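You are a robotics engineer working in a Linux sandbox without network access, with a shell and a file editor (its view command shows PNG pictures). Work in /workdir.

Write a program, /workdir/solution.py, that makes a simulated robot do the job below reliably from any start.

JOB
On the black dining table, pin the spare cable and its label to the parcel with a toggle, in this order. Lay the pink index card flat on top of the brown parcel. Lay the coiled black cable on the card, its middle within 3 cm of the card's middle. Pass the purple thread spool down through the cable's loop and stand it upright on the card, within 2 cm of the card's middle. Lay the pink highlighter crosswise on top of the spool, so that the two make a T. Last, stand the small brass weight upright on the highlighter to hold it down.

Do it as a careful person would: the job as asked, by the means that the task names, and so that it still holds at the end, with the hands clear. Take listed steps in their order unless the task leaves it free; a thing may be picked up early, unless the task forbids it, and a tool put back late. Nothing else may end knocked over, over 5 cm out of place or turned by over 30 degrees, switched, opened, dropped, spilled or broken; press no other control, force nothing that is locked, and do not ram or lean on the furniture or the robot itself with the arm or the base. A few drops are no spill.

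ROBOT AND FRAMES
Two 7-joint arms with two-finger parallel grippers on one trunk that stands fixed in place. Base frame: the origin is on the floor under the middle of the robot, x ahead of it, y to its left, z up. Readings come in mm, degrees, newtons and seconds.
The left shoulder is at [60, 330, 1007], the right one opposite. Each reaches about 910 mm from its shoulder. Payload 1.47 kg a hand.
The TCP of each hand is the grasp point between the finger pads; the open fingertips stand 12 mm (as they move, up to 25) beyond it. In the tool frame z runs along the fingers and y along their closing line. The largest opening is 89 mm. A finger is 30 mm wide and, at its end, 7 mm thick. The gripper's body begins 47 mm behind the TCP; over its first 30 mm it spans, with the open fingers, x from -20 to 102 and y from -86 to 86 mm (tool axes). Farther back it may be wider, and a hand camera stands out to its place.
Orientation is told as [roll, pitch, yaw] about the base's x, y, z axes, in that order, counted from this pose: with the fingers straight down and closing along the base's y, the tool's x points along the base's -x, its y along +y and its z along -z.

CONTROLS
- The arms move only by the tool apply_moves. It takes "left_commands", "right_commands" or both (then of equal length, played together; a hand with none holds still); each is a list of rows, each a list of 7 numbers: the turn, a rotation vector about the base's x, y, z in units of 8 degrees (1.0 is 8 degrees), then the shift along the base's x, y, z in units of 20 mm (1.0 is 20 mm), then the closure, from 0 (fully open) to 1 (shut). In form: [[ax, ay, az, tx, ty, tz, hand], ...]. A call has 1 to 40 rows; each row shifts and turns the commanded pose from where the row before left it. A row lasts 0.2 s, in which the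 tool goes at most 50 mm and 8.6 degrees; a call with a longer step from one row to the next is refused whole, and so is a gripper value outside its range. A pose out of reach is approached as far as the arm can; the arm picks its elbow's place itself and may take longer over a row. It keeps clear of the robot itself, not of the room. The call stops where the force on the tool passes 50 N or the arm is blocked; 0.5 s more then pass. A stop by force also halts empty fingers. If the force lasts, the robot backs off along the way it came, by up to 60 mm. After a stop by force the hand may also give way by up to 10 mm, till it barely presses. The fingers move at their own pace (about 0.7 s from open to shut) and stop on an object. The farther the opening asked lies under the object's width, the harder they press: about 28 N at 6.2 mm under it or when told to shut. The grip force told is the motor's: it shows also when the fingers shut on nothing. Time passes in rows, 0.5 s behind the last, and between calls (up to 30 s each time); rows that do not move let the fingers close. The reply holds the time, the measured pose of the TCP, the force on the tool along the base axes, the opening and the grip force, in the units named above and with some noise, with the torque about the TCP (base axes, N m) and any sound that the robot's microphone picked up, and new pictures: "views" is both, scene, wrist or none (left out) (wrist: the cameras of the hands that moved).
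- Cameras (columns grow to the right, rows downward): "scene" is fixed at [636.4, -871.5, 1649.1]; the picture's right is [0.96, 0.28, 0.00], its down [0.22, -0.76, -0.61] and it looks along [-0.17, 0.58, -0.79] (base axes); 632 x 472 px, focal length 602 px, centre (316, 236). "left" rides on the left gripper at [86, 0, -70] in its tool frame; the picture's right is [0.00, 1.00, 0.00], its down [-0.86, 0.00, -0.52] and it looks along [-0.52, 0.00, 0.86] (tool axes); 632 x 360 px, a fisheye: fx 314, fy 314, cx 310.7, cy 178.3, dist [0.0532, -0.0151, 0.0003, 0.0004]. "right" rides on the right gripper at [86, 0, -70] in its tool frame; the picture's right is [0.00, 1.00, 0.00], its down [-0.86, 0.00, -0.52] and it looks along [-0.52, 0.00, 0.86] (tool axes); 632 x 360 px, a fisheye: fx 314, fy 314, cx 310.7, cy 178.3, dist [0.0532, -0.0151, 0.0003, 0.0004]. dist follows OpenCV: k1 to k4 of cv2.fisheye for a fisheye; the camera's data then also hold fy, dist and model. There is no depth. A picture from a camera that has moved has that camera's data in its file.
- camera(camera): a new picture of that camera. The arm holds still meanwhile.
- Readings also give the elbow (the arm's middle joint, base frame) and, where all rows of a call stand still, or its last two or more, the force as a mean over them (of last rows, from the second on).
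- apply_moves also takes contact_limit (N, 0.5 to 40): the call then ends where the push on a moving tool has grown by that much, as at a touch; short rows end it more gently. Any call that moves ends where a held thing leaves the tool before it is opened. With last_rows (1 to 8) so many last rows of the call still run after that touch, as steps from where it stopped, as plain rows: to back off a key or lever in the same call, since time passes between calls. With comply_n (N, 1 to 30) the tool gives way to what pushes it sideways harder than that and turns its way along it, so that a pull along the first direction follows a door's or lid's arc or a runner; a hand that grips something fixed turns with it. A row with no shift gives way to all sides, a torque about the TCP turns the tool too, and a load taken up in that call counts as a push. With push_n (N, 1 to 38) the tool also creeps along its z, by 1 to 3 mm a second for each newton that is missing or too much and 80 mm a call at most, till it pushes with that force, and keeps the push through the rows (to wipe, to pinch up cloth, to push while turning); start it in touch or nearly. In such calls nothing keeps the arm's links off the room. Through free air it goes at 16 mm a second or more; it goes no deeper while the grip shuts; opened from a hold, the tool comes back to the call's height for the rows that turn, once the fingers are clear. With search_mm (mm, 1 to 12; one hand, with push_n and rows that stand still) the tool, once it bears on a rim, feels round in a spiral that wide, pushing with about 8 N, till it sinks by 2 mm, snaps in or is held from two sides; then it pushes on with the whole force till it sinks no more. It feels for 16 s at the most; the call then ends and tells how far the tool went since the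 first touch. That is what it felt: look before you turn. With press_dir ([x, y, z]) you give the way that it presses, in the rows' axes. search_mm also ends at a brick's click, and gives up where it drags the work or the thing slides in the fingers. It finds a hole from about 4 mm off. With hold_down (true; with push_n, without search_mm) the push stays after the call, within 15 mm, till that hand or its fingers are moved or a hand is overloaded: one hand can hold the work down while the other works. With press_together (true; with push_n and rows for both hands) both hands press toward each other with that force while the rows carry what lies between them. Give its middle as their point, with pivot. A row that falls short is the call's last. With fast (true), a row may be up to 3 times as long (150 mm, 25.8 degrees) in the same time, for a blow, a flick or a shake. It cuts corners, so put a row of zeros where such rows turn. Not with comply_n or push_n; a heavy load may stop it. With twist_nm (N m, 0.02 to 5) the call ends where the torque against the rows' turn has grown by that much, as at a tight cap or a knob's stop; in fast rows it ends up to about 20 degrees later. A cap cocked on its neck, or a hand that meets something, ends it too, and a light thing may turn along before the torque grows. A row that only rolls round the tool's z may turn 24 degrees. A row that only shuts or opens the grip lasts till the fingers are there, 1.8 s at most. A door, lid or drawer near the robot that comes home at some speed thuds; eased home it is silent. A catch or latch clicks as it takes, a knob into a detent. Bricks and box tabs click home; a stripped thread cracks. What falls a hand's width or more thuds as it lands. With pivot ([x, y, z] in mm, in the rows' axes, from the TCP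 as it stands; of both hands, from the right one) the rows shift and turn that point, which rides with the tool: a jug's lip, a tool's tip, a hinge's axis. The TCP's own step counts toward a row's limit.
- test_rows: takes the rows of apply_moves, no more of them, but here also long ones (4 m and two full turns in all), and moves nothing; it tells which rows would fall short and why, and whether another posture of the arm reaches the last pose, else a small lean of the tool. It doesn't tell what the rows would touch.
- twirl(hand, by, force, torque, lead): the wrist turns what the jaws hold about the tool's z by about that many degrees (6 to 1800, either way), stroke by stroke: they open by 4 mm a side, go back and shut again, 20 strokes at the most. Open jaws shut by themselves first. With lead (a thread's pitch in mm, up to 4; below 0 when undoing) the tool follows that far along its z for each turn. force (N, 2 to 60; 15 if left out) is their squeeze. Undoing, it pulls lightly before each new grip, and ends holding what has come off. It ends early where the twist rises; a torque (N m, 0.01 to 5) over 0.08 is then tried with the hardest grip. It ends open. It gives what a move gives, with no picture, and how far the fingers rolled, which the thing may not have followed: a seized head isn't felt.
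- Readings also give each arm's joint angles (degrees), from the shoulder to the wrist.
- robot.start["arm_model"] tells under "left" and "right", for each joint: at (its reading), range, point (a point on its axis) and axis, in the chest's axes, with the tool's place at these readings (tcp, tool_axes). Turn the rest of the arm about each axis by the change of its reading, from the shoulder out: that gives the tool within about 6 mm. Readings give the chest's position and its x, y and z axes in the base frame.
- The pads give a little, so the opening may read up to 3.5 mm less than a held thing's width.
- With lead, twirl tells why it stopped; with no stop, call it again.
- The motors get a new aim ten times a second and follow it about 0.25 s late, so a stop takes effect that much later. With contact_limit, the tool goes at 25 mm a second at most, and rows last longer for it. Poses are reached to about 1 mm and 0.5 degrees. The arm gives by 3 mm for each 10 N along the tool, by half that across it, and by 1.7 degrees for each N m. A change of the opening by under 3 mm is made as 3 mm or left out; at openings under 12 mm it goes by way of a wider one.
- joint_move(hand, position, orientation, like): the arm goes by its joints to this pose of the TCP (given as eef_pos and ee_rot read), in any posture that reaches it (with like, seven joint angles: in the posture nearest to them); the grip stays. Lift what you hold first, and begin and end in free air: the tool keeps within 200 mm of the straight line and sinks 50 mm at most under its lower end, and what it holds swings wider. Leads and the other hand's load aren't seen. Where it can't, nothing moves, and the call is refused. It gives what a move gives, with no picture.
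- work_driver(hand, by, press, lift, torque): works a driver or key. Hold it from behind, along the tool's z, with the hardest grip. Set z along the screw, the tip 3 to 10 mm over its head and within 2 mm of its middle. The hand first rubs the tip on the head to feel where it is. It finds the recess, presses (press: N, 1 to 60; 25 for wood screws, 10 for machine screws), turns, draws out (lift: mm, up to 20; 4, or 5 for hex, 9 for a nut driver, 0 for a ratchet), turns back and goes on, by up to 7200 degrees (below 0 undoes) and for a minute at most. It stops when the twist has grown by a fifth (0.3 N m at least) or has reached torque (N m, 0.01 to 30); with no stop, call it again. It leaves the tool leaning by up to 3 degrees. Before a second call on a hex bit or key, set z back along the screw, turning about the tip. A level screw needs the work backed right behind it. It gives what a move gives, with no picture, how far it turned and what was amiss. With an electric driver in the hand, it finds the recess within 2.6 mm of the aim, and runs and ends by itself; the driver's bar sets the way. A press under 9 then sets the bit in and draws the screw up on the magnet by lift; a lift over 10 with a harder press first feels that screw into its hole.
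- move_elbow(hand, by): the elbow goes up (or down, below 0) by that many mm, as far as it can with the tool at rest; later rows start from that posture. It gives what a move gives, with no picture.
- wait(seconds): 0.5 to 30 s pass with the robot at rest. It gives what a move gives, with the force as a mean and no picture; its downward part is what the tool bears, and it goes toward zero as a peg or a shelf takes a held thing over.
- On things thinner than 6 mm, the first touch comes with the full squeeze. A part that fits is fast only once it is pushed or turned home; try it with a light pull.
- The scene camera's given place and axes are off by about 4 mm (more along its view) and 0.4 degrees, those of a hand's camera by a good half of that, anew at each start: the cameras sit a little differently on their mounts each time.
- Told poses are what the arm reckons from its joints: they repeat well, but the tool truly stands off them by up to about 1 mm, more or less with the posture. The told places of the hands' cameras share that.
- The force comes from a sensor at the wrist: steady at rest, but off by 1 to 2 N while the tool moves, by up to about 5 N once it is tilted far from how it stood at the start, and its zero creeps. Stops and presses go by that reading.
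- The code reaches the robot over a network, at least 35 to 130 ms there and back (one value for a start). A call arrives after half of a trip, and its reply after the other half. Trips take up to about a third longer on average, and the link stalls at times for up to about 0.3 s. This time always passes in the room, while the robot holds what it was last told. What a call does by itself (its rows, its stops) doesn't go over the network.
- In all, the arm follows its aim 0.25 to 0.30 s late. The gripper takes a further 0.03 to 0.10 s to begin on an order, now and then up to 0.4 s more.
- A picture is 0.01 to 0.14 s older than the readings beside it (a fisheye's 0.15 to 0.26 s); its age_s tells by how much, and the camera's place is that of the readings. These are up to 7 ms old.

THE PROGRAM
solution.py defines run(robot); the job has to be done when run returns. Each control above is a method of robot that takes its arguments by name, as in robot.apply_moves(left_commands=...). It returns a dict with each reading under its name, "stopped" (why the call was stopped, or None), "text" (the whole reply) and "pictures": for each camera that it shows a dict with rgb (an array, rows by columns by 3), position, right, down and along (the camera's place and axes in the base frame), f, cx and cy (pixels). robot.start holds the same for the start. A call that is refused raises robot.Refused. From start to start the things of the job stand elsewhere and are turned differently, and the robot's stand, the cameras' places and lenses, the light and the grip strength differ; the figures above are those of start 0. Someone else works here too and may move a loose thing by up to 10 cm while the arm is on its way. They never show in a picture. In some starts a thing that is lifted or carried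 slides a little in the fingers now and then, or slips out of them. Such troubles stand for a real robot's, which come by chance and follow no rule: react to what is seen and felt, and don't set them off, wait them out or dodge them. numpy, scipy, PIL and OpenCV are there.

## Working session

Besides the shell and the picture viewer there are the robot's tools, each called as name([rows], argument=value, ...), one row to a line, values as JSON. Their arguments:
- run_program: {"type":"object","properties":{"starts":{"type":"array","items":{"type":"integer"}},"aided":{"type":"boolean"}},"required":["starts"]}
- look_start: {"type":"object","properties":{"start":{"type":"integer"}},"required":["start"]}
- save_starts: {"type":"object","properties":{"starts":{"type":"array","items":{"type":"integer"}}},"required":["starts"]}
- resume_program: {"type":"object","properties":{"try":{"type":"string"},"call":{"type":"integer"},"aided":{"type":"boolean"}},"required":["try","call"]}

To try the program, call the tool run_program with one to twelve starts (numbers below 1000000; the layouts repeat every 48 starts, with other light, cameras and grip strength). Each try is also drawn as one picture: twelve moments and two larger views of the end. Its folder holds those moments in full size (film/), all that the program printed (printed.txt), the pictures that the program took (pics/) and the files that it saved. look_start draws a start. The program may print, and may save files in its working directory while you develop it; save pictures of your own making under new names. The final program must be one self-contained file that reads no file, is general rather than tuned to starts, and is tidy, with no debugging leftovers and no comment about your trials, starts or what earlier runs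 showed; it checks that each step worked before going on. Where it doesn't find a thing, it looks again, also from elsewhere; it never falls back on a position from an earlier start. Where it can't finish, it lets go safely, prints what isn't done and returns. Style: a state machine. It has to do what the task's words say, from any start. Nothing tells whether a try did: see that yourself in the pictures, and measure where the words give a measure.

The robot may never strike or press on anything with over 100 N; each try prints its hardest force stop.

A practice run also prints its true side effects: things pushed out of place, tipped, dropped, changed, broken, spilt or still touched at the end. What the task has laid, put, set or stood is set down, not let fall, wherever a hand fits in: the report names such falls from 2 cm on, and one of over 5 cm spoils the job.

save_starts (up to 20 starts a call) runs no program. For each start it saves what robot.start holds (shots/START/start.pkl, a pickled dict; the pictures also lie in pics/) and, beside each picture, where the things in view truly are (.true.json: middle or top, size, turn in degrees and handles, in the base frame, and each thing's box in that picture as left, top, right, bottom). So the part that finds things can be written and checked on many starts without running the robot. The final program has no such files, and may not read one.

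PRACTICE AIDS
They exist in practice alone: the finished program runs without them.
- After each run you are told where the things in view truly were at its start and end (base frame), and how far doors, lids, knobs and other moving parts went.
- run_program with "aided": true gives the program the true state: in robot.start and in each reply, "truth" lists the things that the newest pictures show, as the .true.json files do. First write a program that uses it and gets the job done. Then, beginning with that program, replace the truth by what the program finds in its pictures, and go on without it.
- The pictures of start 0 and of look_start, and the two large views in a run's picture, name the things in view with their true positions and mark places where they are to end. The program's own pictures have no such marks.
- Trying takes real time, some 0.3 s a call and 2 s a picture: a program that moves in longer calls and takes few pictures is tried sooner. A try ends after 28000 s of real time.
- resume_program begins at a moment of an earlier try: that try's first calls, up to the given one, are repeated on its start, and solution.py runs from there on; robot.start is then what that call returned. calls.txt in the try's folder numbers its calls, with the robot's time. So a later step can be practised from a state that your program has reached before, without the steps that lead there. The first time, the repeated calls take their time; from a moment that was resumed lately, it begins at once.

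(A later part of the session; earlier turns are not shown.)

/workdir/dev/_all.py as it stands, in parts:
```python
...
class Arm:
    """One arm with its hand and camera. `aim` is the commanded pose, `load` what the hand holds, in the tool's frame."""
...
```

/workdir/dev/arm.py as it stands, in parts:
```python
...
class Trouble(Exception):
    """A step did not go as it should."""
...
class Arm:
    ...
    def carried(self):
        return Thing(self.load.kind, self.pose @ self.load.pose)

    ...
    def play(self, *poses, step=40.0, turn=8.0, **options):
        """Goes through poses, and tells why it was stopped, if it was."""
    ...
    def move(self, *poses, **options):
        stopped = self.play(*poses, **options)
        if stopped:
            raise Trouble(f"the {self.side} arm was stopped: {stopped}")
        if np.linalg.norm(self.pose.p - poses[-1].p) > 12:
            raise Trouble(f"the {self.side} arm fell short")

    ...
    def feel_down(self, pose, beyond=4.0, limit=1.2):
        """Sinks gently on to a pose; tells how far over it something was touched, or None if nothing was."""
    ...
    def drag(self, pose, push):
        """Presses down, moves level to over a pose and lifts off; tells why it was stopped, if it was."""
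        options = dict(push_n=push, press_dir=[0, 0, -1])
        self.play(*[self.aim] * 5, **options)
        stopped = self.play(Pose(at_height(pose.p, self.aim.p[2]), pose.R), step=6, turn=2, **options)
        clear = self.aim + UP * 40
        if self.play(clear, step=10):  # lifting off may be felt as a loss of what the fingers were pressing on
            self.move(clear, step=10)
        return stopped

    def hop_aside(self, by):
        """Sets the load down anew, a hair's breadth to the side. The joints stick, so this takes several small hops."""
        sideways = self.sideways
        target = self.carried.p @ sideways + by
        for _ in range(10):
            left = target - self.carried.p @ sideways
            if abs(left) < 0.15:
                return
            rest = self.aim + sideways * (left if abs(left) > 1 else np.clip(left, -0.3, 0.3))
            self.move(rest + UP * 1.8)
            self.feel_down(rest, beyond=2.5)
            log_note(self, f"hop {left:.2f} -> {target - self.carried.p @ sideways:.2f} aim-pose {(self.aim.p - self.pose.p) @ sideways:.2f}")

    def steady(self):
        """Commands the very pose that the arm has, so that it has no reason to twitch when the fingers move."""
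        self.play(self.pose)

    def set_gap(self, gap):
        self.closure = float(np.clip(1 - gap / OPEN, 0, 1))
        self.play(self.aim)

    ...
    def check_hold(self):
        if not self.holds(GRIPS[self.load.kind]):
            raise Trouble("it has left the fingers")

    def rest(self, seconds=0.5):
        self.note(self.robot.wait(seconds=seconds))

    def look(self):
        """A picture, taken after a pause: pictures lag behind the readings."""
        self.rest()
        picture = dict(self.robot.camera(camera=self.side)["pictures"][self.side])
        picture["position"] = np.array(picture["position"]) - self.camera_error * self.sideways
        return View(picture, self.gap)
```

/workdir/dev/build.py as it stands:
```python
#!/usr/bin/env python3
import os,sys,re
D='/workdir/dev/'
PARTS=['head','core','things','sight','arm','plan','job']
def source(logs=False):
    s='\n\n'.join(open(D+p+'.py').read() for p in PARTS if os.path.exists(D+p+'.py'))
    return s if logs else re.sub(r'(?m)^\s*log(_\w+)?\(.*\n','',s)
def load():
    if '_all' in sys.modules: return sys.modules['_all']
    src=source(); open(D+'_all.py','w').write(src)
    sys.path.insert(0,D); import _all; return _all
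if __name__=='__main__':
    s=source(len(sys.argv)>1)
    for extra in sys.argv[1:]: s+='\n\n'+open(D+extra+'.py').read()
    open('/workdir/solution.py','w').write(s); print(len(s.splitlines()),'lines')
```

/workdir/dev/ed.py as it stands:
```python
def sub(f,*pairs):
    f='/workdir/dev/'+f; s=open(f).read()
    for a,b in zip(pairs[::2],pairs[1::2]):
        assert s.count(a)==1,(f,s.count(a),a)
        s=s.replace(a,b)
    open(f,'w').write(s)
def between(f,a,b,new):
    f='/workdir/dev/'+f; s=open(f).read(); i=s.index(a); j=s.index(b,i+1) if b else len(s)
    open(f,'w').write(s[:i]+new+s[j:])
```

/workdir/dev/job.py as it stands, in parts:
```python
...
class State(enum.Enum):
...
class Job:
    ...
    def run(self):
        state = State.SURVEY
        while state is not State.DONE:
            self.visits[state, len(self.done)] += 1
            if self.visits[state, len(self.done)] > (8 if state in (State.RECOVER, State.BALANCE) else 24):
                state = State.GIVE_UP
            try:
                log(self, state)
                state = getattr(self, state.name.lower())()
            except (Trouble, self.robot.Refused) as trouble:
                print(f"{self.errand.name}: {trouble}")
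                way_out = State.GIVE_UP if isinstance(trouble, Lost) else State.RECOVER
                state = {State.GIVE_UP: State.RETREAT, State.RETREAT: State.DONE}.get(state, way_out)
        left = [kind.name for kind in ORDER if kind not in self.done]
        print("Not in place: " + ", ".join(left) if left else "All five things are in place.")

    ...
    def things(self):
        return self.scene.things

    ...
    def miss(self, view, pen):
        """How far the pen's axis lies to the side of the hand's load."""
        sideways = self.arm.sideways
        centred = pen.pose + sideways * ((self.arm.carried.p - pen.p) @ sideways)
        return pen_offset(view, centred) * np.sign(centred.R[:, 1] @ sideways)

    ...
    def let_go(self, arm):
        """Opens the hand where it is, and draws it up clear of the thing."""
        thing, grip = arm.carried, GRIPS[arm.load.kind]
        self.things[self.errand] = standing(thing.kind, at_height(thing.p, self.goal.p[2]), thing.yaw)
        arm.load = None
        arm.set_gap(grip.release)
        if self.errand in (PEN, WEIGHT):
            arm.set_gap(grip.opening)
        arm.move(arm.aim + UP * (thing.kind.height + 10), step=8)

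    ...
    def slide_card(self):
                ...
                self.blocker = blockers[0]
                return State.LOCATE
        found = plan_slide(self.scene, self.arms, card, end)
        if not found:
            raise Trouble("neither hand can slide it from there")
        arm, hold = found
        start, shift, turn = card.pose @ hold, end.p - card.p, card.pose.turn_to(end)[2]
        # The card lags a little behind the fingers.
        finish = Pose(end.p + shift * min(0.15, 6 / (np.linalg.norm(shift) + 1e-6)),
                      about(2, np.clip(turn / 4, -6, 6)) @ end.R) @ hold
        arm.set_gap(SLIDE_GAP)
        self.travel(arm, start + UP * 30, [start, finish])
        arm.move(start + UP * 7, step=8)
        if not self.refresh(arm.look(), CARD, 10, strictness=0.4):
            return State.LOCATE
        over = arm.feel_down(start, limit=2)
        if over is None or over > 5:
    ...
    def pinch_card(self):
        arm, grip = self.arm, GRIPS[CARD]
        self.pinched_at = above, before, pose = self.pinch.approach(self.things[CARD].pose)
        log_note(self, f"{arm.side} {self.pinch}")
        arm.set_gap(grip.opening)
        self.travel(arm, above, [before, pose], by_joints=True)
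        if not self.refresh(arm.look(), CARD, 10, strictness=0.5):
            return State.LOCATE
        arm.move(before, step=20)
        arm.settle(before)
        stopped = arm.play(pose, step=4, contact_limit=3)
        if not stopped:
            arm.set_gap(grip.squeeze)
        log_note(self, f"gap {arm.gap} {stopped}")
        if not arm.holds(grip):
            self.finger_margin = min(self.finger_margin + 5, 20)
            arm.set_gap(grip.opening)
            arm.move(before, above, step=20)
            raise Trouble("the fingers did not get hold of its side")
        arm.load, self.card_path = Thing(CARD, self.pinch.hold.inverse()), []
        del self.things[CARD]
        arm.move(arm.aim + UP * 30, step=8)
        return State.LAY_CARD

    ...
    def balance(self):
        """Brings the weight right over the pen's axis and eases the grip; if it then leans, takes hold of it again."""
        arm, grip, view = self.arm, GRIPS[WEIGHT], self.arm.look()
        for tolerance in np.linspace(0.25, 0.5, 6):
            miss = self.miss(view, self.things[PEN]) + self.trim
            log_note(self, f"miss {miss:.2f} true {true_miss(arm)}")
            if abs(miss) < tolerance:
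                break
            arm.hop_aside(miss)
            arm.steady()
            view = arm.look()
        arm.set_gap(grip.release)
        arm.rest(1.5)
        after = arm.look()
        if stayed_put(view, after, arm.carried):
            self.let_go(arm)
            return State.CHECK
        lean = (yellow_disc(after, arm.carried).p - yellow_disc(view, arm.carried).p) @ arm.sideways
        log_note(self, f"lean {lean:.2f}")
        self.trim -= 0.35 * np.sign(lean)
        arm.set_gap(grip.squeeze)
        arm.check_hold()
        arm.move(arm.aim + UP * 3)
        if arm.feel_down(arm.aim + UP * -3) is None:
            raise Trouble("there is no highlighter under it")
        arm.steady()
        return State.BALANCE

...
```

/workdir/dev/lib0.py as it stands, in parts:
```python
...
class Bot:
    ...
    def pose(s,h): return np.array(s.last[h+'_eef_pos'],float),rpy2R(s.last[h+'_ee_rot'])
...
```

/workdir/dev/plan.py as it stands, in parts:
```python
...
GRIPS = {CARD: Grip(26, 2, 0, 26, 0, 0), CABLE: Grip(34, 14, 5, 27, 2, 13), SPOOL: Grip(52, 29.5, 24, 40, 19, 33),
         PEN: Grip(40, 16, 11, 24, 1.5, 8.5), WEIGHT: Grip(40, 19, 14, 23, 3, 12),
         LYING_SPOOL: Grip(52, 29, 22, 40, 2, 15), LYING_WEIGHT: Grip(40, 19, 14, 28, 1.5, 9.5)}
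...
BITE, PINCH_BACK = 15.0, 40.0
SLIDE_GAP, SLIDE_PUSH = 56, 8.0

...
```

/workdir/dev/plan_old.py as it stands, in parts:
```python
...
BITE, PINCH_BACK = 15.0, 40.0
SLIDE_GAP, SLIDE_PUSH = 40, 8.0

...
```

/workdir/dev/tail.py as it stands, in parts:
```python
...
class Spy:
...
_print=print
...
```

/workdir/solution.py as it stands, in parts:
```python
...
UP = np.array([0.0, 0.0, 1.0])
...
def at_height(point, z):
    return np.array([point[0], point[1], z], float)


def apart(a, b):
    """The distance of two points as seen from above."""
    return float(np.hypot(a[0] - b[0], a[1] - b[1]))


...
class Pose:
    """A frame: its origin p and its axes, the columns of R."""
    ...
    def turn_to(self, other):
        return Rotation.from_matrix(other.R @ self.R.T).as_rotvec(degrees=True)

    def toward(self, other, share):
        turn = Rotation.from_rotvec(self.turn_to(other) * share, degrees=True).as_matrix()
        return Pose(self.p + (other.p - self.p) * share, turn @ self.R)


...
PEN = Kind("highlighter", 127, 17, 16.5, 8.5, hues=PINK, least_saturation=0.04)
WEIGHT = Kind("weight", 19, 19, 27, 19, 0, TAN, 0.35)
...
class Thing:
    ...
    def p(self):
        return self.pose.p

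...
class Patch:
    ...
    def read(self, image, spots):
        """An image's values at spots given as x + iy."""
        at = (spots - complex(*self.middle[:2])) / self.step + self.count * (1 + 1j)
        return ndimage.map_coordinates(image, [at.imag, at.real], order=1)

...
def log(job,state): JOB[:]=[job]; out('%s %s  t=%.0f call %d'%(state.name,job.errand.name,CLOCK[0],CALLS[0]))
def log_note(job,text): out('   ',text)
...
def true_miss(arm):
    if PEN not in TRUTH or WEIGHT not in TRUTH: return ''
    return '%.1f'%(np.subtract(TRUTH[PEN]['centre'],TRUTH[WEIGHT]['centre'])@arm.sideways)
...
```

```bash
cd /workdir/dev; cat x1.py; echo ------; cat x2.py; echo -----; ls ../runs | tail -20; grep -h "slide from" ../runs/023*/log.txt ../runs/020*/log.txt
```

```text
def run(robot):
    robot=Spy(robot); arm=Arm(robot,'right'); arm.closure=float(1-14/89); p0=arm.pose; side=p0.R[:,1]; rng=np.random.default_rng(0)
    foot=np.array([0,0,22.]); G=[14]
    def lat(): return '%5.2f/%4.1f'%((arm.pose.out(foot)-p0.out(foot))@side,arm.pose.p[2]-p0.p[2])
    def row(d,n=1,**k): return arm.play([[0,0,0,*(np.array(d)/n/20).tolist(),arm.closure]]*n,**k)
    def tog(d=np.zeros(3)):
        G[0]=24-G[0]; arm.closure=float(1-G[0]/89); row(d); return lat()
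    for i in range(5):
        row([0,0,2*(-1)**i]+side*rng.uniform(-.5,.5),4); _print('flush',lat(),tog(),tog(),tog(),tog())
    for d in (.15,-.15): _print('steps',d,' '.join(tog(side*d) for _ in range(12)))
    _print('down',' '.join(tog(UP*-.4) for _ in range(10)))
    def two(d):
        row(UP*1.5+d); row(UP*-1.5); return lat()
    for d in (.15,-.15): _print('bob',d,' '.join(two(side*d) for _ in range(10)))
    _print('one call',' '.join((arm.play([[0,0,0,0,0,1.5/20,arm.closure],[0,0,0,*((side*.15-UP*1.5)/20).tolist(),arm.closure]]),lat())[1] for _ in range(10)))
------
def run(robot):
    job=resumed(robot,0); arm=job.arms[1]; r=job.robot; arm.closure=1-14/89; job.arm=arm
    arm.load=Thing(WEIGHT,pad_pose(0,31,GRIPS[WEIGHT]).inverse()); s=arm.sideways; base=arm.aim
    arm.move(base+UP*2); v=arm.look(); pen=job.things[PEN]
    line=arm.carried.p@s+job.miss(v,pen)+0.0; out('line',line-(base@arm.load.pose).p@s)
    base=base+s*(line-(base@arm.load.pose).p@s)
    seq=[0,.3,0,.3,.6,.3,0,-.3,-.6,-.3,0,0]
    for name in ('plain','same side','same side one call','high'):
        res=[]
        for d in seq:
            rest=base+s*d; here=Pose(at_height(arm.aim.p,base.p[2]),arm.aim.R)
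            if name=='plain': arm.move(rest+UP*1.8)
            if name=='same side': arm.move(here+UP*2.5); arm.move(rest+UP*2.5+s*-2.5); arm.move(rest+UP*2.5,step=.8)
            if name=='same side one call': arm.move(here+UP*3,here+UP*3,rest+UP*3+s*2.5,rest+UP*3+s*2.5,rest+UP*3,step=1.5)
            if name=='high': arm.move(here+UP*3,rest+UP*6,step=3)
            air=arm.carried.p@s-line
            o=arm.feel_down(rest,beyond=2.5); a=arm.carried.p@s-line
            res.append((d,a-d,air-d))
            if len(res) in (5,9):
                v=arm.look(); out('   ',name,'off %.2f miss %.2f pen at %.2f tilt'%(arm.carried.p@s-line,job.miss(v,pen),arm.carried.p@s-line+job.miss(v,pen)),TRUTH[PEN]['tilt'])
        e=np.array(res); out(name,'land',np.round(e[:,1],2).tolist(),'sd %.2f'%e[:,1].std(),'air',np.round(e[:,2],1).tolist())
    arm.move(arm.aim+UP*3); v=arm.look(); out('free pen at %.2f'%(arm.carried.p@s-line+job.miss(v,pen)))
-----
017_start0
017_start13
017_start31
017_start5
018_start13
019_start13
020_start0
020_start1
020_start6
020_start7
021_start7
022_start6
023_start0
023_start11
023_start12
023_start7
023_start8
023_start9
024_start0
025_start0
    slide from [ 682. -446.  740.] -12 to [ 539. -494.  740.] 3 over -0.1 lean 8 h -22 right
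    slide from [ 656. -454.  740.] -9 to [ 538. -494.  740.] 6 over -0.2 lean 8 h -22 right
    slide from [ 547. -486.  740.] 5 to [ 539. -486.  740.] 5 over -0.1 lean 8 h -18 right
    slide from [ 714. -162.  740.] 66 to [ 720. -372.  740.] 66 over -0.1 lean 8 h 5 right
    slide from [ 723. -360.  740.] 67 to [ 694. -388.  740.] 67 over 0.1 lean 8 h -4 right
    slide from [ 614. -311.  740.] 74 to [ 627. -434.  740.] 74 over -0.1 lean 8 h -4 right
    slide from [ 630. -425.  740.] 75 to [ 601. -435.  740.] 75 over -0.1 lean 8 h -10 right
    slide from [ 539. -415.  740.] 65 to [ 542. -493.  740.] 65 over 0.0 lean 8 h -14 right
    slide from [ 549. -437.  740.] 64 to [ 551. -493.  740.] 64 over 0.1 lean 8 h -15 right
    slide from [ 536. -303.  740.] -77 to [ 518. -304.  740.] -47 over 0.1 lean 8 h -12 right
    slide from [ 529. -304.  740.] -72 to [ 518. -304.  740.] -42 over 0.1 lean 8 h -12 right
    slide from [ 526. -303.  740.] -69 to [ 518. -304.  740.] -39 over -0.1 lean 8 h -12 right
    slide from [ 525. -303.  740.] -67 to [ 518. -334.  740.] -52 over -0.2 lean 8 h -6 right
    slide from [ 682. -243.  740.] -89 to [ 521. -377.  740.] -89 over 0.0 lean 8 h 17 right
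    slide from [ 523. -374.  740.] -89 to [ 523. -384.  740.] -89 over -0.2 lean 8 h -6 right
    slide from [ 682. -447.  740.] -12 to [ 683. -491.  740.] -42 over -0.4 lean 8 h 2 right
    slide from [ 651. -188.  740.] -38 to [ 671. -389.  740.] -38 over -0.6 lean 8 h 4 right
    slide from [ 670. -368.  740.] -36 to [ 671. -389.  740.] -36 over -0.1 lean 8 h -5 right
    slide from [ 630. -251.  740.] 7 to [ 486. -416.  740.] 7 over -0.1 lean 8 h -0 right
    slide from [ 495. -407.  740.] 8 to [ 480. -408.  740.] 23 over 0.2 lean 8 h -18 right
    slide from [ 539. -415.  740.] 65 to [ 544. -448.  740.] 65 over 0.1 lean 8 h -12 right
```

```bash
cd /workdir/dev; cat > /tmp/e.py <<'EOF'
import sys; sys.path.insert(0,'/workdir/dev')
from ed import *
sub('plan.py','SLIDE_GAP, SLIDE_PUSH = 56, 8.0','SLIDE_GAP, SLIDE_PUSH = 40, 8.0')
sub('arm.py','''        stopped = self.play(Pose(at_height(pose.p, self.aim.p[2]), pose.R), step=6, turn=2, **options)
''','''        start, end = self.aim, Pose(at_height(pose.p, self.aim.p[2]), pose.R)
        # What is dragged follows a turn only while it slides, so a short way is made longer by going to and fro.
        strokes = int(np.ceil((1.6 * np.linalg.norm(start.turn_to(end)) - apart(start.p, end.p)) / 10))
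        zigzag = [start.toward(end, (i + 1) / (strokes + 1)) + (-1) ** i * 5 * self.sideways for i in range(strokes)]
        stopped = self.play(*zigzag, end, step=6, turn=2, **options)
''')
between('arm.py','    def hop_aside','    def steady','''    def land_aside(self, rest, by):
        """Sets the load down a hair's breadth beside where it hangs. The joints stick, so this may take several hops."""
        sideways = self.sideways
        target = self.carried.p @ sideways + by
        rest += sideways * (target - (rest @ self.load.pose).p @ sideways)
        for tolerance in np.linspace(0.2, 0.45, 8):
            self.move(Pose(at_height(self.aim.p, rest.p[2] + 3), self.aim.R), rest + UP * 6, step=3)
            if self.feel_down(rest) is None:
                raise Trouble("there is nothing under it")
            left = target - self.carried.p @ sideways
            log_note(self, f"hop -> {left:.2f} aim-pose {(self.aim.p - self.pose.p) @ sideways:.2f}")
            if abs(left) < tolerance:
                break
            rest += sideways * left / 2
        self.steady()

''')
sub('job.py','min(0.15, 6 / (np.linalg.norm(shift) + 1e-6))','min(0.15, 0.04 + 3.5 / (np.linalg.norm(shift) + 1e-6))',
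'''            self.finger_margin = min(self.finger_margin + 5, 20)
''','''            self.finger_margin = min(self.finger_margin + 5 * bool(stopped), 20)
''',
'''(8 if state in (State.RECOVER, State.BALANCE) else 24)''','''(12 if state in (State.RECOVER, State.BALANCE) else 24)''')
between('job.py','        arm, grip, view = self.arm, GRIPS[WEIGHT], self.arm.look()','        arm.set_gap(grip.release)\n        arm.rest(1.5)','''        arm, grip, pen, rest = self.arm, GRIPS[WEIGHT], self.things[PEN], self.arm.pose
        arm.move(rest + UP * 3, step=2)
        log_note(self, f"lifted miss {self.miss(arm.look(), pen):.2f} true {true_miss(arm)}")
        arm.land_aside(rest, self.miss(arm.look(), pen) + self.trim)
        view = arm.look()
        arm.check_hold()
        log_note(self, f"miss {self.miss(view, pen):.2f} true {true_miss(arm)}")
        if abs(self.miss(view, pen) + self.trim) > 0.8:
            return State.BALANCE
''')
sub('job.py','''        arm.move(arm.aim + UP * 3)
        if arm.feel_down(arm.aim + UP * -3) is None:
            raise Trouble("there is no highlighter under it")
        arm.steady()
''','')
EOF
python3 /tmp/e.py && python3 build.py tail && python3 -c "import ast;ast.parse(open('/workdir/solution.py').read())"
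cat > /workdir/dev/s.sh <<'EOF'
#!/bin/bash
# summary of a run's logs
for d in /workdir/runs/$1_start*; do echo "== $(basename $d)"; grep -E "^!!|^end|Traceback|stop: .*(50|block)|lean -?[0-9]+\.|stance|^    miss" $d/log.txt | cut -c1-150; grep "    done" $d/log.txt | tail -1; done
EOF
chmod +x /workdir/dev/s.sh
```

```text
1699 lines
```

run_program(starts=[14,16,17,18,19,20,21,22], aided=true)

```text
start 14: the program ran to its end; ended at 320 s after 223 calls; force stops 0; side effects: none; picture: runs/026_start14/film.png
truly, at the start (base frame, mm): index card middle [575.0, -191.0, 741.0], turned -135.0 degrees; small parcel middle [864.0, -102.0, 757.0], turned -166.0 degrees; coiled cable middle [503.0, 90.0, 747.0], turned -90.0 degrees; thread spool middle [805.0, 38.0, 760.0], turned -172.0 degrees; highlighter middle [633.0, 273.0, 748.0], turned -169.0 degrees; brass weight middle [701.0, -14.0, 753.0], turned 103.0 degrees
truly, at the end (base frame, mm): index card middle [863.0, -107.0, 776.0], turned -167.0 degrees; small parcel middle [864.0, -102.0, 757.0], turned -166.0 degrees; coiled cable middle [856.0, -120.0, 784.0], turned -117.0 degrees; thread spool middle [868.0, -105.0, 797.0], turned 174.0 degrees; highlighter middle [866.0, -104.0, 825.0], turned -165.0 degrees; brass weight middle [868.0, -104.0, 846.0], turned 90.0 degrees
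truly, parts that move: reading lamp head turns from -50 (shut) to 0 (open) degrees: 0 at the start, 0 to 0 on the way, 0 at the end; reading lamp switch slides from 0 (shut) to 4 (open) mm: -0 at the start, -0 to -0 on the way, -0 at the end
All five things are in place.

start 16: the program ran to its end; ended at 366 s after 258 calls; force stops 0; side effects: none; picture: runs/026_start16/film.png
truly, at the start (base frame, mm): index card middle [634.0, -266.0, 741.0], turned 178.0 degrees; small parcel middle [679.0, 40.0, 757.0], turned -112.0 degrees; coiled cable middle [766.0, 259.0, 747.0], turned -90.0 degrees; thread spool middle [640.0, -175.0, 760.0], turned 164.0 degrees; highlighter middle [510.0, 262.0, 748.0], turned 29.0 degrees; brass weight middle [681.0, -386.0, 753.0], turned 112.0 degrees
truly, at the end (base frame, mm): index card middle [681.0, 44.0, 776.0], turned -112.0 degrees; small parcel middle [679.0, 40.0, 757.0], turned -112.0 degrees; coiled cable middle [679.0, 32.0, 784.0], turned -114.0 degrees; thread spool middle [681.0, 50.0, 797.0], turned 178.0 degrees; highlighter middle [679.0, 52.0, 825.0], turned 32.0 degrees; brass weight middle [679.0, 52.0, 846.0], turned 143.0 degrees
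truly, parts that move: reading lamp switch slides from 0 (shut) to 4 (open) mm: -0 at the start, -0 to -0 on the way, -0 at the end
All five things are in place.

start 17: the program ran to its end; ended at 389 s after 264 calls; force stops 0; side effects: none; picture: runs/026_start17/film.png
truly, at the start (base frame, mm): index card middle [544.0, -278.0, 741.0], turned 111.0 degrees; small parcel middle [464.0, -51.0, 757.0], turned -90.0 degrees; coiled cable middle [603.0, 181.0, 747.0], turned -90.0 degrees; thread spool middle [566.0, -22.0, 760.0], turned 153.0 degrees; highlighter middle [742.0, -7.0, 748.0], turned 83.0 degrees; brass weight middle [764.0, -148.0, 753.0], turned 111.0 degrees
truly, at the end (base frame, mm): index card middle [464.0, -45.0, 776.0], turned 89.0 degrees; small parcel middle [464.0, -51.0, 757.0], turned -90.0 degrees; coiled cable middle [457.0, -58.0, 784.0], turned -118.0 degrees; thread spool middle [470.0, -37.0, 797.0], turned 159.0 degrees; highlighter middle [470.0, -36.0, 825.0], turned 36.0 degrees; brass weight middle [472.0, -34.0, 846.0], turned 131.0 degrees
truly, parts that move: reading lamp head turns from -50 (shut) to 0 (open) degrees: 0 at the start, 0 to 0 on the way, 0 at the end; reading lamp switch slides from 0 (shut) to 4 (open) mm: -0 at the start, -0 to -0 on the way, -0 at the end
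index card: the fingers did not get hold of its side
All five things are in place.

start 18: the program ran to its end; ended at 478 s after 350 calls; force stops 0; side effects: none; picture: runs/026_start18/film.png
truly, at the start (base frame, mm): index card middle [530.0, -361.0, 741.0], turned -82.0 degrees; small parcel middle [788.0, -46.0, 757.0], turned 3.0 degrees; coiled cable middle [671.0, 274.0, 747.0], turned -90.0 degrees; thread spool middle [784.0, 64.0, 760.0], turned -20.0 degrees; highlighter middle [597.0, 162.0, 748.0], turned 175.0 degrees; brass weight middle [887.0, -219.0, 753.0], turned 168.0 degrees
truly, at the end (base frame, mm): index card middle [793.0, -50.0, 776.0], turned -177.0 degrees; small parcel middle [788.0, -46.0, 757.0], turned 3.0 degrees; coiled cable middle [789.0, -59.0, 784.0], turned -116.0 degrees; thread spool middle [802.0, -42.0, 797.0], turned -29.0 degrees; highlighter middle [802.0, -42.0, 825.0], turned 154.0 degrees; brass weight middle [804.0, -43.0, 846.0], turned -158.0 degrees
truly, parts that move: reading lamp head turns from -50 (shut) to 0 (open) degrees: 0 at the start, 0 to 0 on the way, 0 at the end; reading lamp switch slides from 0 (shut) to 4 (open) mm: -0 at the start, -0 to -0 on the way, -0 at the end
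spool: the fingers did not shut on it
All five things are in place.

start 19: the program ran to its end; ended at 318 s after 226 calls; force stops 0; side effects: none; picture: runs/026_start19/film.png
truly, at the start (base frame, mm): index card middle [585.0, -297.0, 741.0], turned 133.0 degrees; small parcel middle [808.0, -53.0, 757.0], turned 15.0 degrees; coiled cable middle [641.0, 175.0, 747.0], turned -90.0 degrees; thread spool middle [558.0, 53.0, 760.0], turned -31.0 degrees; highlighter middle [495.0, -128.0, 748.0], turned 157.0 degrees; brass weight middle [705.0, -388.0, 753.0], turned 22.0 degrees
truly, at the end (base frame, mm): index card middle [815.0, -59.0, 776.0], turned -164.0 degrees; small parcel middle [808.0, -53.0, 757.0], turned 15.0 degrees; coiled cable middle [808.0, -68.0, 784.0], turned -114.0 degrees; thread spool middle [814.0, -53.0, 797.0], turned -54.0 degrees; highlighter middle [813.0, -52.0, 825.0], turned -160.0 degrees; brass weight middle [812.0, -52.0, 846.0], turned 42.0 degrees
truly, parts that move: reading lamp head turns from -50 (shut) to 0 (open) degrees: 0 at the start, 0 to 0 on the way, 0 at the end; reading lamp switch slides from 0 (shut) to 4 (open) mm: -0 at the start, -0 to -0 on the way, -0 at the end
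All five things are in place.

start 20: the program ran to its end; ended at 342 s after 246 calls; force stops 0; side effects: none; picture: runs/026_start20/film.png
truly, at the start (base frame, mm): index card middle [600.0, 24.0, 741.0], turned -176.0 degrees; small parcel middle [793.0, 62.0, 757.0], turned 113.0 degrees; coiled cable middle [737.0, 286.0, 747.0], turned -90.0 degrees; thread spool middle [722.0, -180.0, 760.0], turned -81.0 degrees; highlighter middle [660.0, 181.0, 748.0], turned 97.0 degrees; brass weight middle [606.0, -209.0, 753.0], turned 3.0 degrees
truly, at the end (base frame, mm): index card middle [796.0, 64.0, 776.0], turned 132.0 degrees; small parcel middle [793.0, 62.0, 757.0], turned 113.0 degrees; coiled cable middle [790.0, 52.0, 784.0], turned -110.0 degrees; thread spool middle [799.0, 69.0, 797.0], turned -68.0 degrees; highlighter middle [800.0, 68.0, 825.0], turned 160.0 degrees; brass weight middle [799.0, 69.0, 846.0], turned 26.0 degrees
truly, parts that move: reading lamp switch slides from 0 (shut) to 4 (open) mm: -0 at the start, -0 to -0 on the way, -0 at the end
All five things are in place.

start 21: the program ran to its end; ended at 378 s after 268 calls; force stops 1, the hardest at 50 N; side effects: none; picture: runs/026_start21/film.png
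truly, at the start (base frame, mm): index card middle [580.0, -316.0, 741.0], turned -17.0 degrees; small parcel middle [685.0, -31.0, 757.0], turned 163.0 degrees; coiled cable middle [666.0, 107.0, 747.0], turned -90.0 degrees; thread spool middle [504.0, 125.0, 760.0], turned -96.0 degrees; highlighter middle [439.0, 181.0, 748.0], turned 83.0 degrees; brass weight middle [743.0, -169.0, 753.0], turned -127.0 degrees
truly, at the end (base frame, mm): index card middle [686.0, -27.0, 776.0], turned -26.0 degrees; small parcel middle [685.0, -31.0, 757.0], turned 163.0 degrees; coiled cable middle [679.0, -42.0, 784.0], turned -105.0 degrees; thread spool middle [685.0, -26.0, 797.0], turned -96.0 degrees; highlighter middle [688.0, -24.0, 825.0], turned 26.0 degrees; brass weight middle [686.0, -26.0, 846.0], turned -116.0 degrees
truly, parts that move: reading lamp switch slides from 0 (shut) to 4 (open) mm: -0 at the start, -0 to -0 on the way, -0 at the end
index card: the slide was stopped: stopped in row 2 (right hand): the force on the tool passed its limit at 50 N (the readings are from after the stop); the commanded pose is now the measured one
spool: the left arm fell short
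All five things are in place.

start 22: the program ran to its end; ended at 201 s after 230 calls; force stops 0; side effects: none; picture: runs/026_start22/film.png
truly, at the start (base frame, mm): index card middle [498.0, -242.0, 741.0], turned 176.0 degrees; small parcel middle [817.0, 65.0, 757.0], turned -178.0 degrees; coiled cable middle [806.0, 318.0, 747.0], turned -90.0 degrees; thread spool middle [570.0, -46.0, 760.0], turned 52.0 degrees; highlighter middle [658.0, -98.0, 748.0], turned 61.0 degrees; brass weight middle [783.0, -176.0, 753.0], turned 55.0 degrees
truly, at the end (base frame, mm): index card middle [470.0, -380.0, 741.0], turned -160.0 degrees; small parcel middle [817.0, 65.0, 757.0], turned -178.0 degrees; coiled cable middle [806.0, 318.0, 747.0], turned -90.0 degrees; thread spool middle [570.0, -46.0, 760.0], turned 52.0 degrees; highlighter middle [658.0, -98.0, 748.0], turned 61.0 degrees; brass weight middle [783.0, -176.0, 753.0], turned 55.0 degrees
truly, parts that move: reading lamp switch slides from 0 (shut) to 4 (open) mm: -0 at the start, -0 to -0 on the way, -0 at the end
index card: the right arm was stopped: it finds no way
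index card: the right arm was stopped: it finds no way
index card: the right arm was stopped: it finds no way
index card: the right arm was stopped: it finds no way
index card: the right arm was stopped: it finds no way
index card: the right arm fell short
index card: the right arm fell short
index card: the right arm fell short
index card: the right arm fell short
index card: the right arm fell short
index card: the right arm fell short
index card: the right arm fell short
index card: the right arm fell short
Not in place: index card, cable, spool, highlighter, weight
```

```bash
cd /workdir; head -60 runs/026_start22/log.txt | cut -c1-330; echo; grep -n -B8 -A8 "50 N" runs/026_start21/log.txt | cut -c1-250 | head -40;  grep -n -B8 -A8 "fell short" runs/026_start21/log.txt | cut -c1-300 | head -40
```

```text
SURVEY index card  t=0 call 0
      swing to [-0.1, -56.6, 0.0, 144.3, 0.1, 70.2, -0.1]
      pic 4 left
      swing to [0.0, -56.6, 0.0, 144.3, -0.1, 70.3, 0.3]
      pic 8 right
      pic 11 left
      pic 14 left
      pic 20 right
      pic 23 right
    survey parce 0.77/1 card 0.88/2 marke 0.71/? highl 0.78/3 cable 0.49/0 spool 0.73/4 weigh 0.62/2
      pic 29 left
    seen parcel r14 m0.94 [819.  66. 740.] 2 err [2.4 1.1] -0.2
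    seen green marker r14 m0.85 [904. 147. 740.] -90 
LOCATE index card  t=59 call 29
      pic 33 left
    seen index card r14 m0.91 [ 501. -242.  740.] -4 err [2.9 0.1] -0.0
    rim 0 -5.5 4.79
SLIDE_CARD index card  t=65 call 33
      pic 42 right
    seen index card r10 m0.50 [ 497. -241.  740.] -4 err [-1.1  0.5] 0.0
    slide from [ 501. -242.  740.] -4 to [ 478. -392.  740.] 26 over -0.0 lean 8 h -13 right
      T index card [469.0, -380.0, 741.0] yaw -160.0 tilt 0 [740.0, 742.0]
LOCATE index card  t=95 call 47
      pic 52 right
    seen index card r14 m0.33 [ 467. -380.  740.] 20 err [-1.6 -0.4] -0.3
    seen index card r130 m0.86 [ 467. -380.  740.] 20 err [-1.5 -0.4] -0.4
    rim 0 3.5 1.75
    rim 1 2.5 0.79
PINCH_CARD index card  t=99 call 52
    right Pinch(side=0, offset=0.0, roll=-90, skew=8)
      swing to [-58.2, -11.6, -10.8, 168.3, 83.2, 90.7, 113.2]
      pic 59 right
    seen index card r10 m0.86 [ 470. -383.  740.] 19 err [ 1.3 -3. ] -0.6
    gap 2.5 None
LAY_CARD index card  t=117 call 63
      test: right hand would fall short: row 8, 9, 10, 11, 12, 13 (row 8: the arm is stretched; short by 52.0 mm and 3.0 degrees; another posture of the arm reaches the last pose)
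      test: right hand would fall short: row 8, 9, 12 (row 8: the arm is stretched; short by 12.0 mm and 1.0 degrees; another posture of the arm reaches the last pose)
      test: right hand would fall short: row 8, 9, 10, 11, 12, 13 (row 8: the arm is stretched; short by 54.0 mm and 3.0 degrees; another posture of the arm reaches the last pose)
      test: right hand would fall short: row 8 (row 8: the arm is stretched; short by 7.0 mm and 0.0 degrees; another posture of the arm reaches the last pose)
      test: right hand would fall short: row 8 (row 8: joint 7 at its end (1 is at the shoulder); short by 6.0 mm and 1.0 degrees; another posture of the arm reaches the last pose)
      test: right hand would fall short: row 7, 8, 9, 10, 11, 12, 13 (row 7: joint 7 at its end (1 is at the shoulder); short by 22.0 mm and 2.0 degrees; another posture of the arm reaches the last pose)
      test: right hand would fall short: row 6, 7, 8, 9, 10, 11 (row 6: joint 2, 5 at its end (1 is at the shoulder); short by 78.0 mm and 8.0 degrees; another posture of the arm reaches the last pose)
      test: right hand would fall short: row 8, 9, 10, 11, 12, 13 (row 8: the arm is stretched; short by 52.0 mm and 3.0 degrees; another posture of the arm reaches the last pose)
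!! index card: the right arm was stopped: it finds no way
RECOVER index card  t=120 call 75
LAY_CARD index card  t=123 call 77
      test: right hand would fall short: row 8, 9, 10, 11, 12, 13 (row 8: the arm is stretched; short by 52.0 mm and 3.0 degrees; another posture of the arm reaches the last pose)
      test: right hand would fall short: row 8, 9, 12 (row 8: the arm is stretched; short by 12.0 mm and 1.0 degrees; another posture of the arm reaches the last pose)
      test: right hand would fall short: row 8, 9, 10, 11, 12, 13 (row 8: the arm is stretched; short by 54.0 mm and 3.0 degrees; another posture of the arm reaches the last pose)
      test: right hand would fall short: row 8, 13 (row 8: the arm is stretched; short by 8.0 mm and 0.0 degrees; another posture of the arm reaches the last pose)
      test: right hand would fall short: row 8 (row 8: joint 7 at its end (1 is at the shoulder); short by 7.0 mm and 1.0 degrees; another posture of the arm reaches the last pose)
      test: right hand would fall short: row 7, 8, 9, 10, 11, 12, 13 (row 7: joint 7 at its end (1 is at the shoulder); short by 22.0 mm and 2.0 degrees; another posture of the arm reaches the last pose)
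      test: right hand would fall short: row 6, 7, 8, 9, 10, 11 (row 6: joint 2, 5 at its end (1 is at the shoulder); short by 78.0 mm and 8.0 degrees; another posture of the arm reaches the last pose)
      test: right hand would fall short: row 8, 9, 10, 11, 12, 13 (row 8: the arm is stretched; short by 52.0 mm and 3.0 degrees; another posture of the arm reaches the last pose)
!! index card: the right arm was stopped: it finds no way
RECOVER index card  t=126 call 89
LAY_CARD index card  t=129 call 91
      test: right hand would fall short: row 8, 9, 10, 11, 12, 13 (row 8: the arm is stretched; short by 52.0 mm and 3.0 degrees; another posture of the arm reaches the last pose)
      test: right hand would fall short: row 8, 9, 12 (row 8: the arm is stretched; short by 12.0 mm and 1.0 degrees; another posture of the arm reaches the last pose)
      test: right hand would fall short: row 8, 9, 10, 11, 12, 13 (row 8: the arm is stretched; short by 54.0 mm and 3.0 degrees; another posture of the arm reaches the last pose)

22-LOCATE index card  t=71 call 39
23-      pic 44 right
24-    seen index card r14 m0.33 [ 563. -304.  740.] -17 err [ 38.8 -12.5] -0.1
25-    seen index card r130 m0.81 [ 519. -290.  740.] -17 err [-5.1  1. ] -0.1
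26-SLIDE_CARD index card  t=76 call 44
27-      pic 51 right
28-    seen index card r10 m0.56 [ 519. -290.  740.] -17 err [-4.6  0.9] -0.2
29-    slide from [ 519. -290.  740.] -17 to [ 411. -282.  740.] -17 over -0.5 lean 8 h 6 right
30:      stop: stopped in row 2 (right hand): the force on the tool passed its limit at 50 N (the readings are from after the stop); the commanded pose is now the measured one
31:!! index card: the slide was stopped: stopped in row 2 (right hand): the force on the tool passed its limit at 50 N (the readings are from after the stop); the commanded pose is now the measured one
32-RECOVER index card  t=94 call 55
33-CHECK index card  t=98 call 57
34-    done 0 card-parcel 306
35-LOCATE index card  t=98 call 57
36-      pic 62 right
37-    seen index card r14 m0.92 [ 518. -290.  740.] -17 err [-5.7  1.1] -0.1
38-SLIDE_CARD index card  t=102 call 62
39-      pic 69 right
94-    gap 29.3 err [0.5 0.1 0.5] lean 31 heading -30 left to [685. -25. 777.]
95-SET_DOWN spool  t=246 call 160
96-      pic 165 left
97-    held off [-0.8 -0.5 -0.7] tilt 0
98-      pic 167 left
99-    follow 0.45 [0.  0.5 0. ] -0.3
100-    in hand 0.82 [-0.43 -0.25  0.  ] 0.0 gap 29.3
101-    over 0.10000306794711378 err [-0.11 -0.6   0.1 ]
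102:!! spool: the left arm fell short
103-RECOVER spool  t=265 call 174
104-CHECK spool  t=270 call 177
105-      pic 182 left
106-    follow 0.74 [ 0.5 -0.5  0. ] 0.4
107-    seen spool r25 m0.90 [686. -27. 777.] 1 err [ 1.1 -0.8] 0.0
108-    seen index card r14 m0.76 [687. -28. 775.] -26 err [ 1.2 -0.5] 0.1
109-    seen cable r14 m0.53 [688. -25. 777.] -106 err [ 1.5 -1.6] -0.8
110-    done 3 card-parcel 4 cable 17 spool 1
```

```bash
cd /workdir; grep -hE "lifted miss|hop ->|^    miss|same |lean -?[0-9]+\.[0-9]" runs/026_start*/log.txt | cut -c1-100; grep -h "slide from" runs/026*/log.txt
```

```text
    lifted miss -3.35 true -3.0
    hop -> -0.40 aim-pose -0.40
    hop -> -0.50 aim-pose -0.70
    hop -> -0.21 aim-pose -0.24
    miss -0.35 true -0.5
    same 0.78 0.76
    lifted miss 2.02 true 1.4
    hop -> 0.67 aim-pose 0.67
    hop -> 0.16 aim-pose 0.50
    miss -0.55 true 0.0
    same 0.88 0.82
    lifted miss 2.37 true 2.4
    hop -> 0.24 aim-pose 0.24
    hop -> 0.18 aim-pose 0.25
    miss 0.67 true 0.2
    same 0.93 0.81
    lifted miss 2.20 true 2.2
    hop -> 0.46 aim-pose 0.46
    hop -> 0.69 aim-pose 0.92
    hop -> 0.10 aim-pose 0.68
    miss 0.30 true -0.0
    same 0.87 0.87
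    lifted miss -0.28 true -0.6
    hop -> -0.31 aim-pose -0.31
    hop -> 0.36 aim-pose 0.21
    hop -> -0.11 aim-pose -0.08
    miss -0.15 true -0.6
    same 0.91 0.91
    lifted miss -0.73 true -0.5
    hop -> -0.55 aim-pose -0.55
    hop -> -0.54 aim-pose -0.81
    hop -> 0.33 aim-pose -0.21
    hop -> 0.08 aim-pose -0.29
    miss 0.20 true 0.5
    same 0.91 0.86
    lifted miss -0.33 true -0.9
    hop -> 0.34 aim-pose 0.34
    hop -> -0.06 aim-pose 0.11
    miss -0.13 true 0.0
    same 0.95 0.95
    slide from [ 573. -188.  740.] 45 to [ 469. -290.  740.] 45 over 0.6 lean 8 h 11 right
    slide from [ 562. -280.  740.] -1 to [ 485. -442.  740.] 14 over 0.2 lean 8 h -11 right
    slide from [ 490. -422.  740.] 12 to [ 477. -422.  740.] 27 over 0.4 lean 8 h -20 right
    slide from [ 542. -277.  740.] -69 to [ 554. -492.  740.] -69 over -0.5 lean 8 h -6 right
    slide from [ 565. -489.  740.] -70 to [ 505. -491.  740.] -100 over -0.5 lean 8 h -4 right
    slide from [ 529. -362.  740.] -82 to [ 531. -434.  740.] -97 over -0.2 lean 8 h -1 right
    slide from [ 588. -296.  740.] -47 to [ 477. -386.  740.] -47 over 1.4 lean 8 h -1 right
    slide from [600.  23. 740.] 4 to [508.  24. 740.] -26 over 0.1 lean 8 h -17 left
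    slide from [ 519. -290.  740.] -17 to [ 411. -282.  740.] -17 over -0.5 lean 8 h 6 right
    slide from [ 518. -290.  740.] -17 to [ 411. -282.  740.] -17 over -0.4 lean 8 h 6 right
    slide from [ 501. -242.  740.] -4 to [ 478. -392.  740.] 26 over -0.0 lean 8 h -13 right
```

```bash
cd /workdir; for s in 14 17 18; do grep -A22 "SET_DOWN weight" runs/026_start$s/log.txt | tail -23 | cut -c1-140; echo; done; ls runs/026_start21; sed -n 50,60p runs/026_start21/calls.txt | cut -c1-400; sed -n 168,176p runs/026_start21/calls.txt | cut -c1-400
```

```text
SET_DOWN weight  t=266 call 187
      pic 191 right
    held off [ 1.3 -1.4 -0.1] tilt 1
      pic 193 right
    follow 0.08 [0.4 0.7 0. ] -0.2
    follow wide 0.08 [-7.  29.8  0. ]
    over -0.3009590626678573 err [ 1.47 -1.36 -0.3 ]
      T highlighter [866.0, -104.0, 825.0] yaw -164.0 tilt 3 [816.0, 834.0]
BALANCE weight  t=282 call 196
      T highlighter [866.0, -104.0, 825.0] yaw -164.0 tilt 0 [816.0, 834.0]
      pic 199 right
    lifted miss -3.35 true -3.0
      pic 201 right
    hop -> -0.40 aim-pose -0.40
    hop -> -0.50 aim-pose -0.70
    hop -> -0.21 aim-pose -0.24
      pic 210 right
    miss -0.35 true -0.5
      pic 214 right
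    same 0.78 0.76
CHECK weight  t=311 call 217
      pic 221 right
    follow 0.63 [0.2 0.  0. ] 0.1

SET_DOWN weight  t=339 call 227
      pic 231 right
    held off [-0.9  0.9  0.7] tilt 0
      pic 233 right
    follow 0.25 [-0.5 -0.5  0. ] -0.0
    over -1.399999747307902 err [ 0.42  0.9  -1.4 ]
      T highlighter [470.0, -36.0, 825.0] yaw 36.0 tilt 4 [816.0, 835.0]
BALANCE weight  t=356 call 237
      T highlighter [470.0, -36.0, 825.0] yaw 36.0 tilt 0 [816.0, 834.0]
      pic 240 right
    lifted miss 2.37 true 2.4
      pic 242 right
    hop -> 0.24 aim-pose 0.24
    hop -> 0.18 aim-pose 0.25
      T highlighter [470.0, -35.0, 825.0] yaw 36.0 tilt 3 [816.0, 835.0]
      pic 249 right
    miss 0.67 true 0.2
      T highlighter [470.0, -36.0, 825.0] yaw 36.0 tilt 0 [816.0, 834.0]
      pic 253 right
    same 0.93 0.81
CHECK weight  t=380 call 256
      pic 260 right
    follow 0.52 [0.5 0.7 0. ] 0.0

SET_DOWN weight  t=425 call 313
      pic 317 left
    held off [-0.5  1.6  0.3] tilt 0
      pic 319 left
    follow 0.36 [ 2.3 -0.5  0. ] 0.6
    over -0.09935714647326677 err [ 0.34  0.3  -0.1 ]
      T highlighter [802.0, -42.0, 825.0] yaw 154.0 tilt 4 [816.0, 835.0]
BALANCE weight  t=440 call 323
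      T highlighter [802.0, -42.0, 825.0] yaw 154.0 tilt 0 [816.0, 834.0]
      pic 326 left
    lifted miss 2.20 true 2.2
      pic 328 left
    hop -> 0.46 aim-pose 0.46
    hop -> 0.69 aim-pose 0.92
    hop -> 0.10 aim-pose 0.68
      pic 337 left
    miss 0.30 true -0.0
      pic 341 left
    same 0.87 0.87
CHECK weight  t=468 call 344
      pic 348 left
    follow 0.60 [-2.2 -0.3  0. ] -0.5
    seen weight r25 m0.67 [805. -42. 833.] 34 err [0.8 0.6] 0.0

calls.txt
film
film.png
log.txt
pics
printed.txt
solution.py
50 86.2 s wait
51 86.3 s camera
52 90.3 s apply_moves
53 92.0 s apply_moves
54 92.9 s apply_moves
55 94.4 s apply_moves
56 96.0 s wait
57 97.6 s wait
58 98.6 s test_rows
59 99.4 s apply_moves
60 100.9 s apply_moves
168 252.9 s apply_moves
169 253.7 s apply_moves
170 258.4 s apply_moves
171 262.1 s apply_moves
172 262.9 s apply_moves
173 263.9 s apply_moves
174 265.4 s apply_moves
175 266.9 s wait
176 268.0 s apply_moves
```

```bash
cd /workdir/dev; cat > x3.py <<'EOF'
def run(robot):
    robot=Spy(robot); arm=Arm(robot,'left'); arm.closure=1-40/89
    _print(robot.start['text'][:700])
    rows=arm.rows([arm.aim+UP*50],8,8)
    _print(robot.test_rows(left_commands=rows)['text'])
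    _print(robot.apply_moves(left_commands=rows)['text'][:900])
EOF
python3 build.py tail xlib x3
```

```text
1726 lines
```

resume_program(try="runs/026_start21", call=173)

```text
start 21: the program ran to its end; ended at 266 s after 2 calls; force stops 1, the hardest at 50 N; side effects: none; picture: runs/027_start21/film.png
truly, at the start (base frame, mm): index card middle [580.0, -316.0, 741.0], turned -17.0 degrees; small parcel middle [685.0, -31.0, 757.0], turned 163.0 degrees; coiled cable middle [666.0, 107.0, 747.0], turned -90.0 degrees; thread spool middle [504.0, 125.0, 760.0], turned -96.0 degrees; highlighter middle [439.0, 181.0, 748.0], turned 83.0 degrees; brass weight middle [743.0, -169.0, 753.0], turned -127.0 degrees
truly, at the end (base frame, mm): index card middle [686.0, -27.0, 776.0], turned -26.0 degrees; small parcel middle [685.0, -31.0, 757.0], turned 163.0 degrees; coiled cable middle [679.0, -42.0, 784.0], turned -105.0 degrees; thread spool middle [685.0, -26.0, 797.0], turned -96.0 degrees; highlighter middle [439.0, 181.0, 748.0], turned 83.0 degrees; brass weight middle [743.0, -169.0, 753.0], turned -127.0 degrees; marker pen middle [851.0, 40.0, 749.0], turned -90.0 degrees
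clock: 263.9
left_eef_pos: [678.7, -21.9, 826.2]
left_ee_rot: [-0.1, 31.5, 150.4]
left_ft_force: [-1.1, -0.1, 1.2]
left_mean force: [-1.11, -0.05, 1.3]
left_wrist_torque: [0.07, -0.04, 0.05]
left_finger_gap: 40.1
left_grasp_force: 0.0
left_joint angles: [18.6, 81.1, 78.2, 29.3, 94.2, -62.2, -159.9]
left_elbow: [320.1, 188.1, 1041.9]
right_eef_pos: [329.9, -445.4, 1059.3]
right_ee_rot: [-0.2, 30.9, -179.7]
right_ft_force: [-0.6, 0.9, 0.4]
right_mean force: [-0.55, 0.88, 0.39]
right_wrist_torque: [-0.11, -0.03, -0.07]
right_finger_gap: 26.0
right_grasp_force: 0.0
right_joint angles: [0.3, -68.5, -23.4, 156.6, -16.1, 59.7, -10.6]
right_elbow: [-195.1, -352.1, 1158.9]
left joints allow a turn ab
left hand would fall short: row 4, 7 (row 4: the arm is stretched; short by 8.0 mm and 0.0 degrees; another posture of the arm reaches the last pose)
clock: 265.6
left_eef_pos: [677.2, -21.6, 847.8]
left_ee_rot: [-0.1, 31.8, 150.4]
left_ft_force: [-1.3, -0.9, 1.2]
left_wrist_torque: [0.16, -0.06, 0.11]
left_finger_gap: 40.5
left_grasp_force: 0.2
left_joint angles: [18.1, 79.8, 81.3, 30.1, 92.0, -64.5, -159.7]
left_elbow: [319.0, 191.2, 1051.0]
left hand out of reach, approached as far as the arm can: row 4 (row 4: the arm is stretched; short by 8.0 mm and 0.0 degrees)
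right_eef_pos: [329.9, -445.4, 1059.3]
right_ee_rot: [-0.2, 30.9, -179.7]
right_ft_force: [-0.5, 0.8, 0.3]
right_wrist_torque: [-0.1, -0.03, -0.07]
right_finger_gap: 26.0
right_grasp_force: 0.1
right_joint angles: [0.3, -68.5, -23.4, 156.6, -16.1, 59.7, -10.6]
right_elbow: [-195.1, -352.1, 1158.9]
left joints allow a turn about the tool's z of: [20.0, -340.0]
chest position: [0.1, -0.0, 1006.9]
chest axes: [[1.0, 0.0, 0.0], [0.0, 1.0, 0.0], [0.0, 0.0, 1.0]]
stops so far:
```

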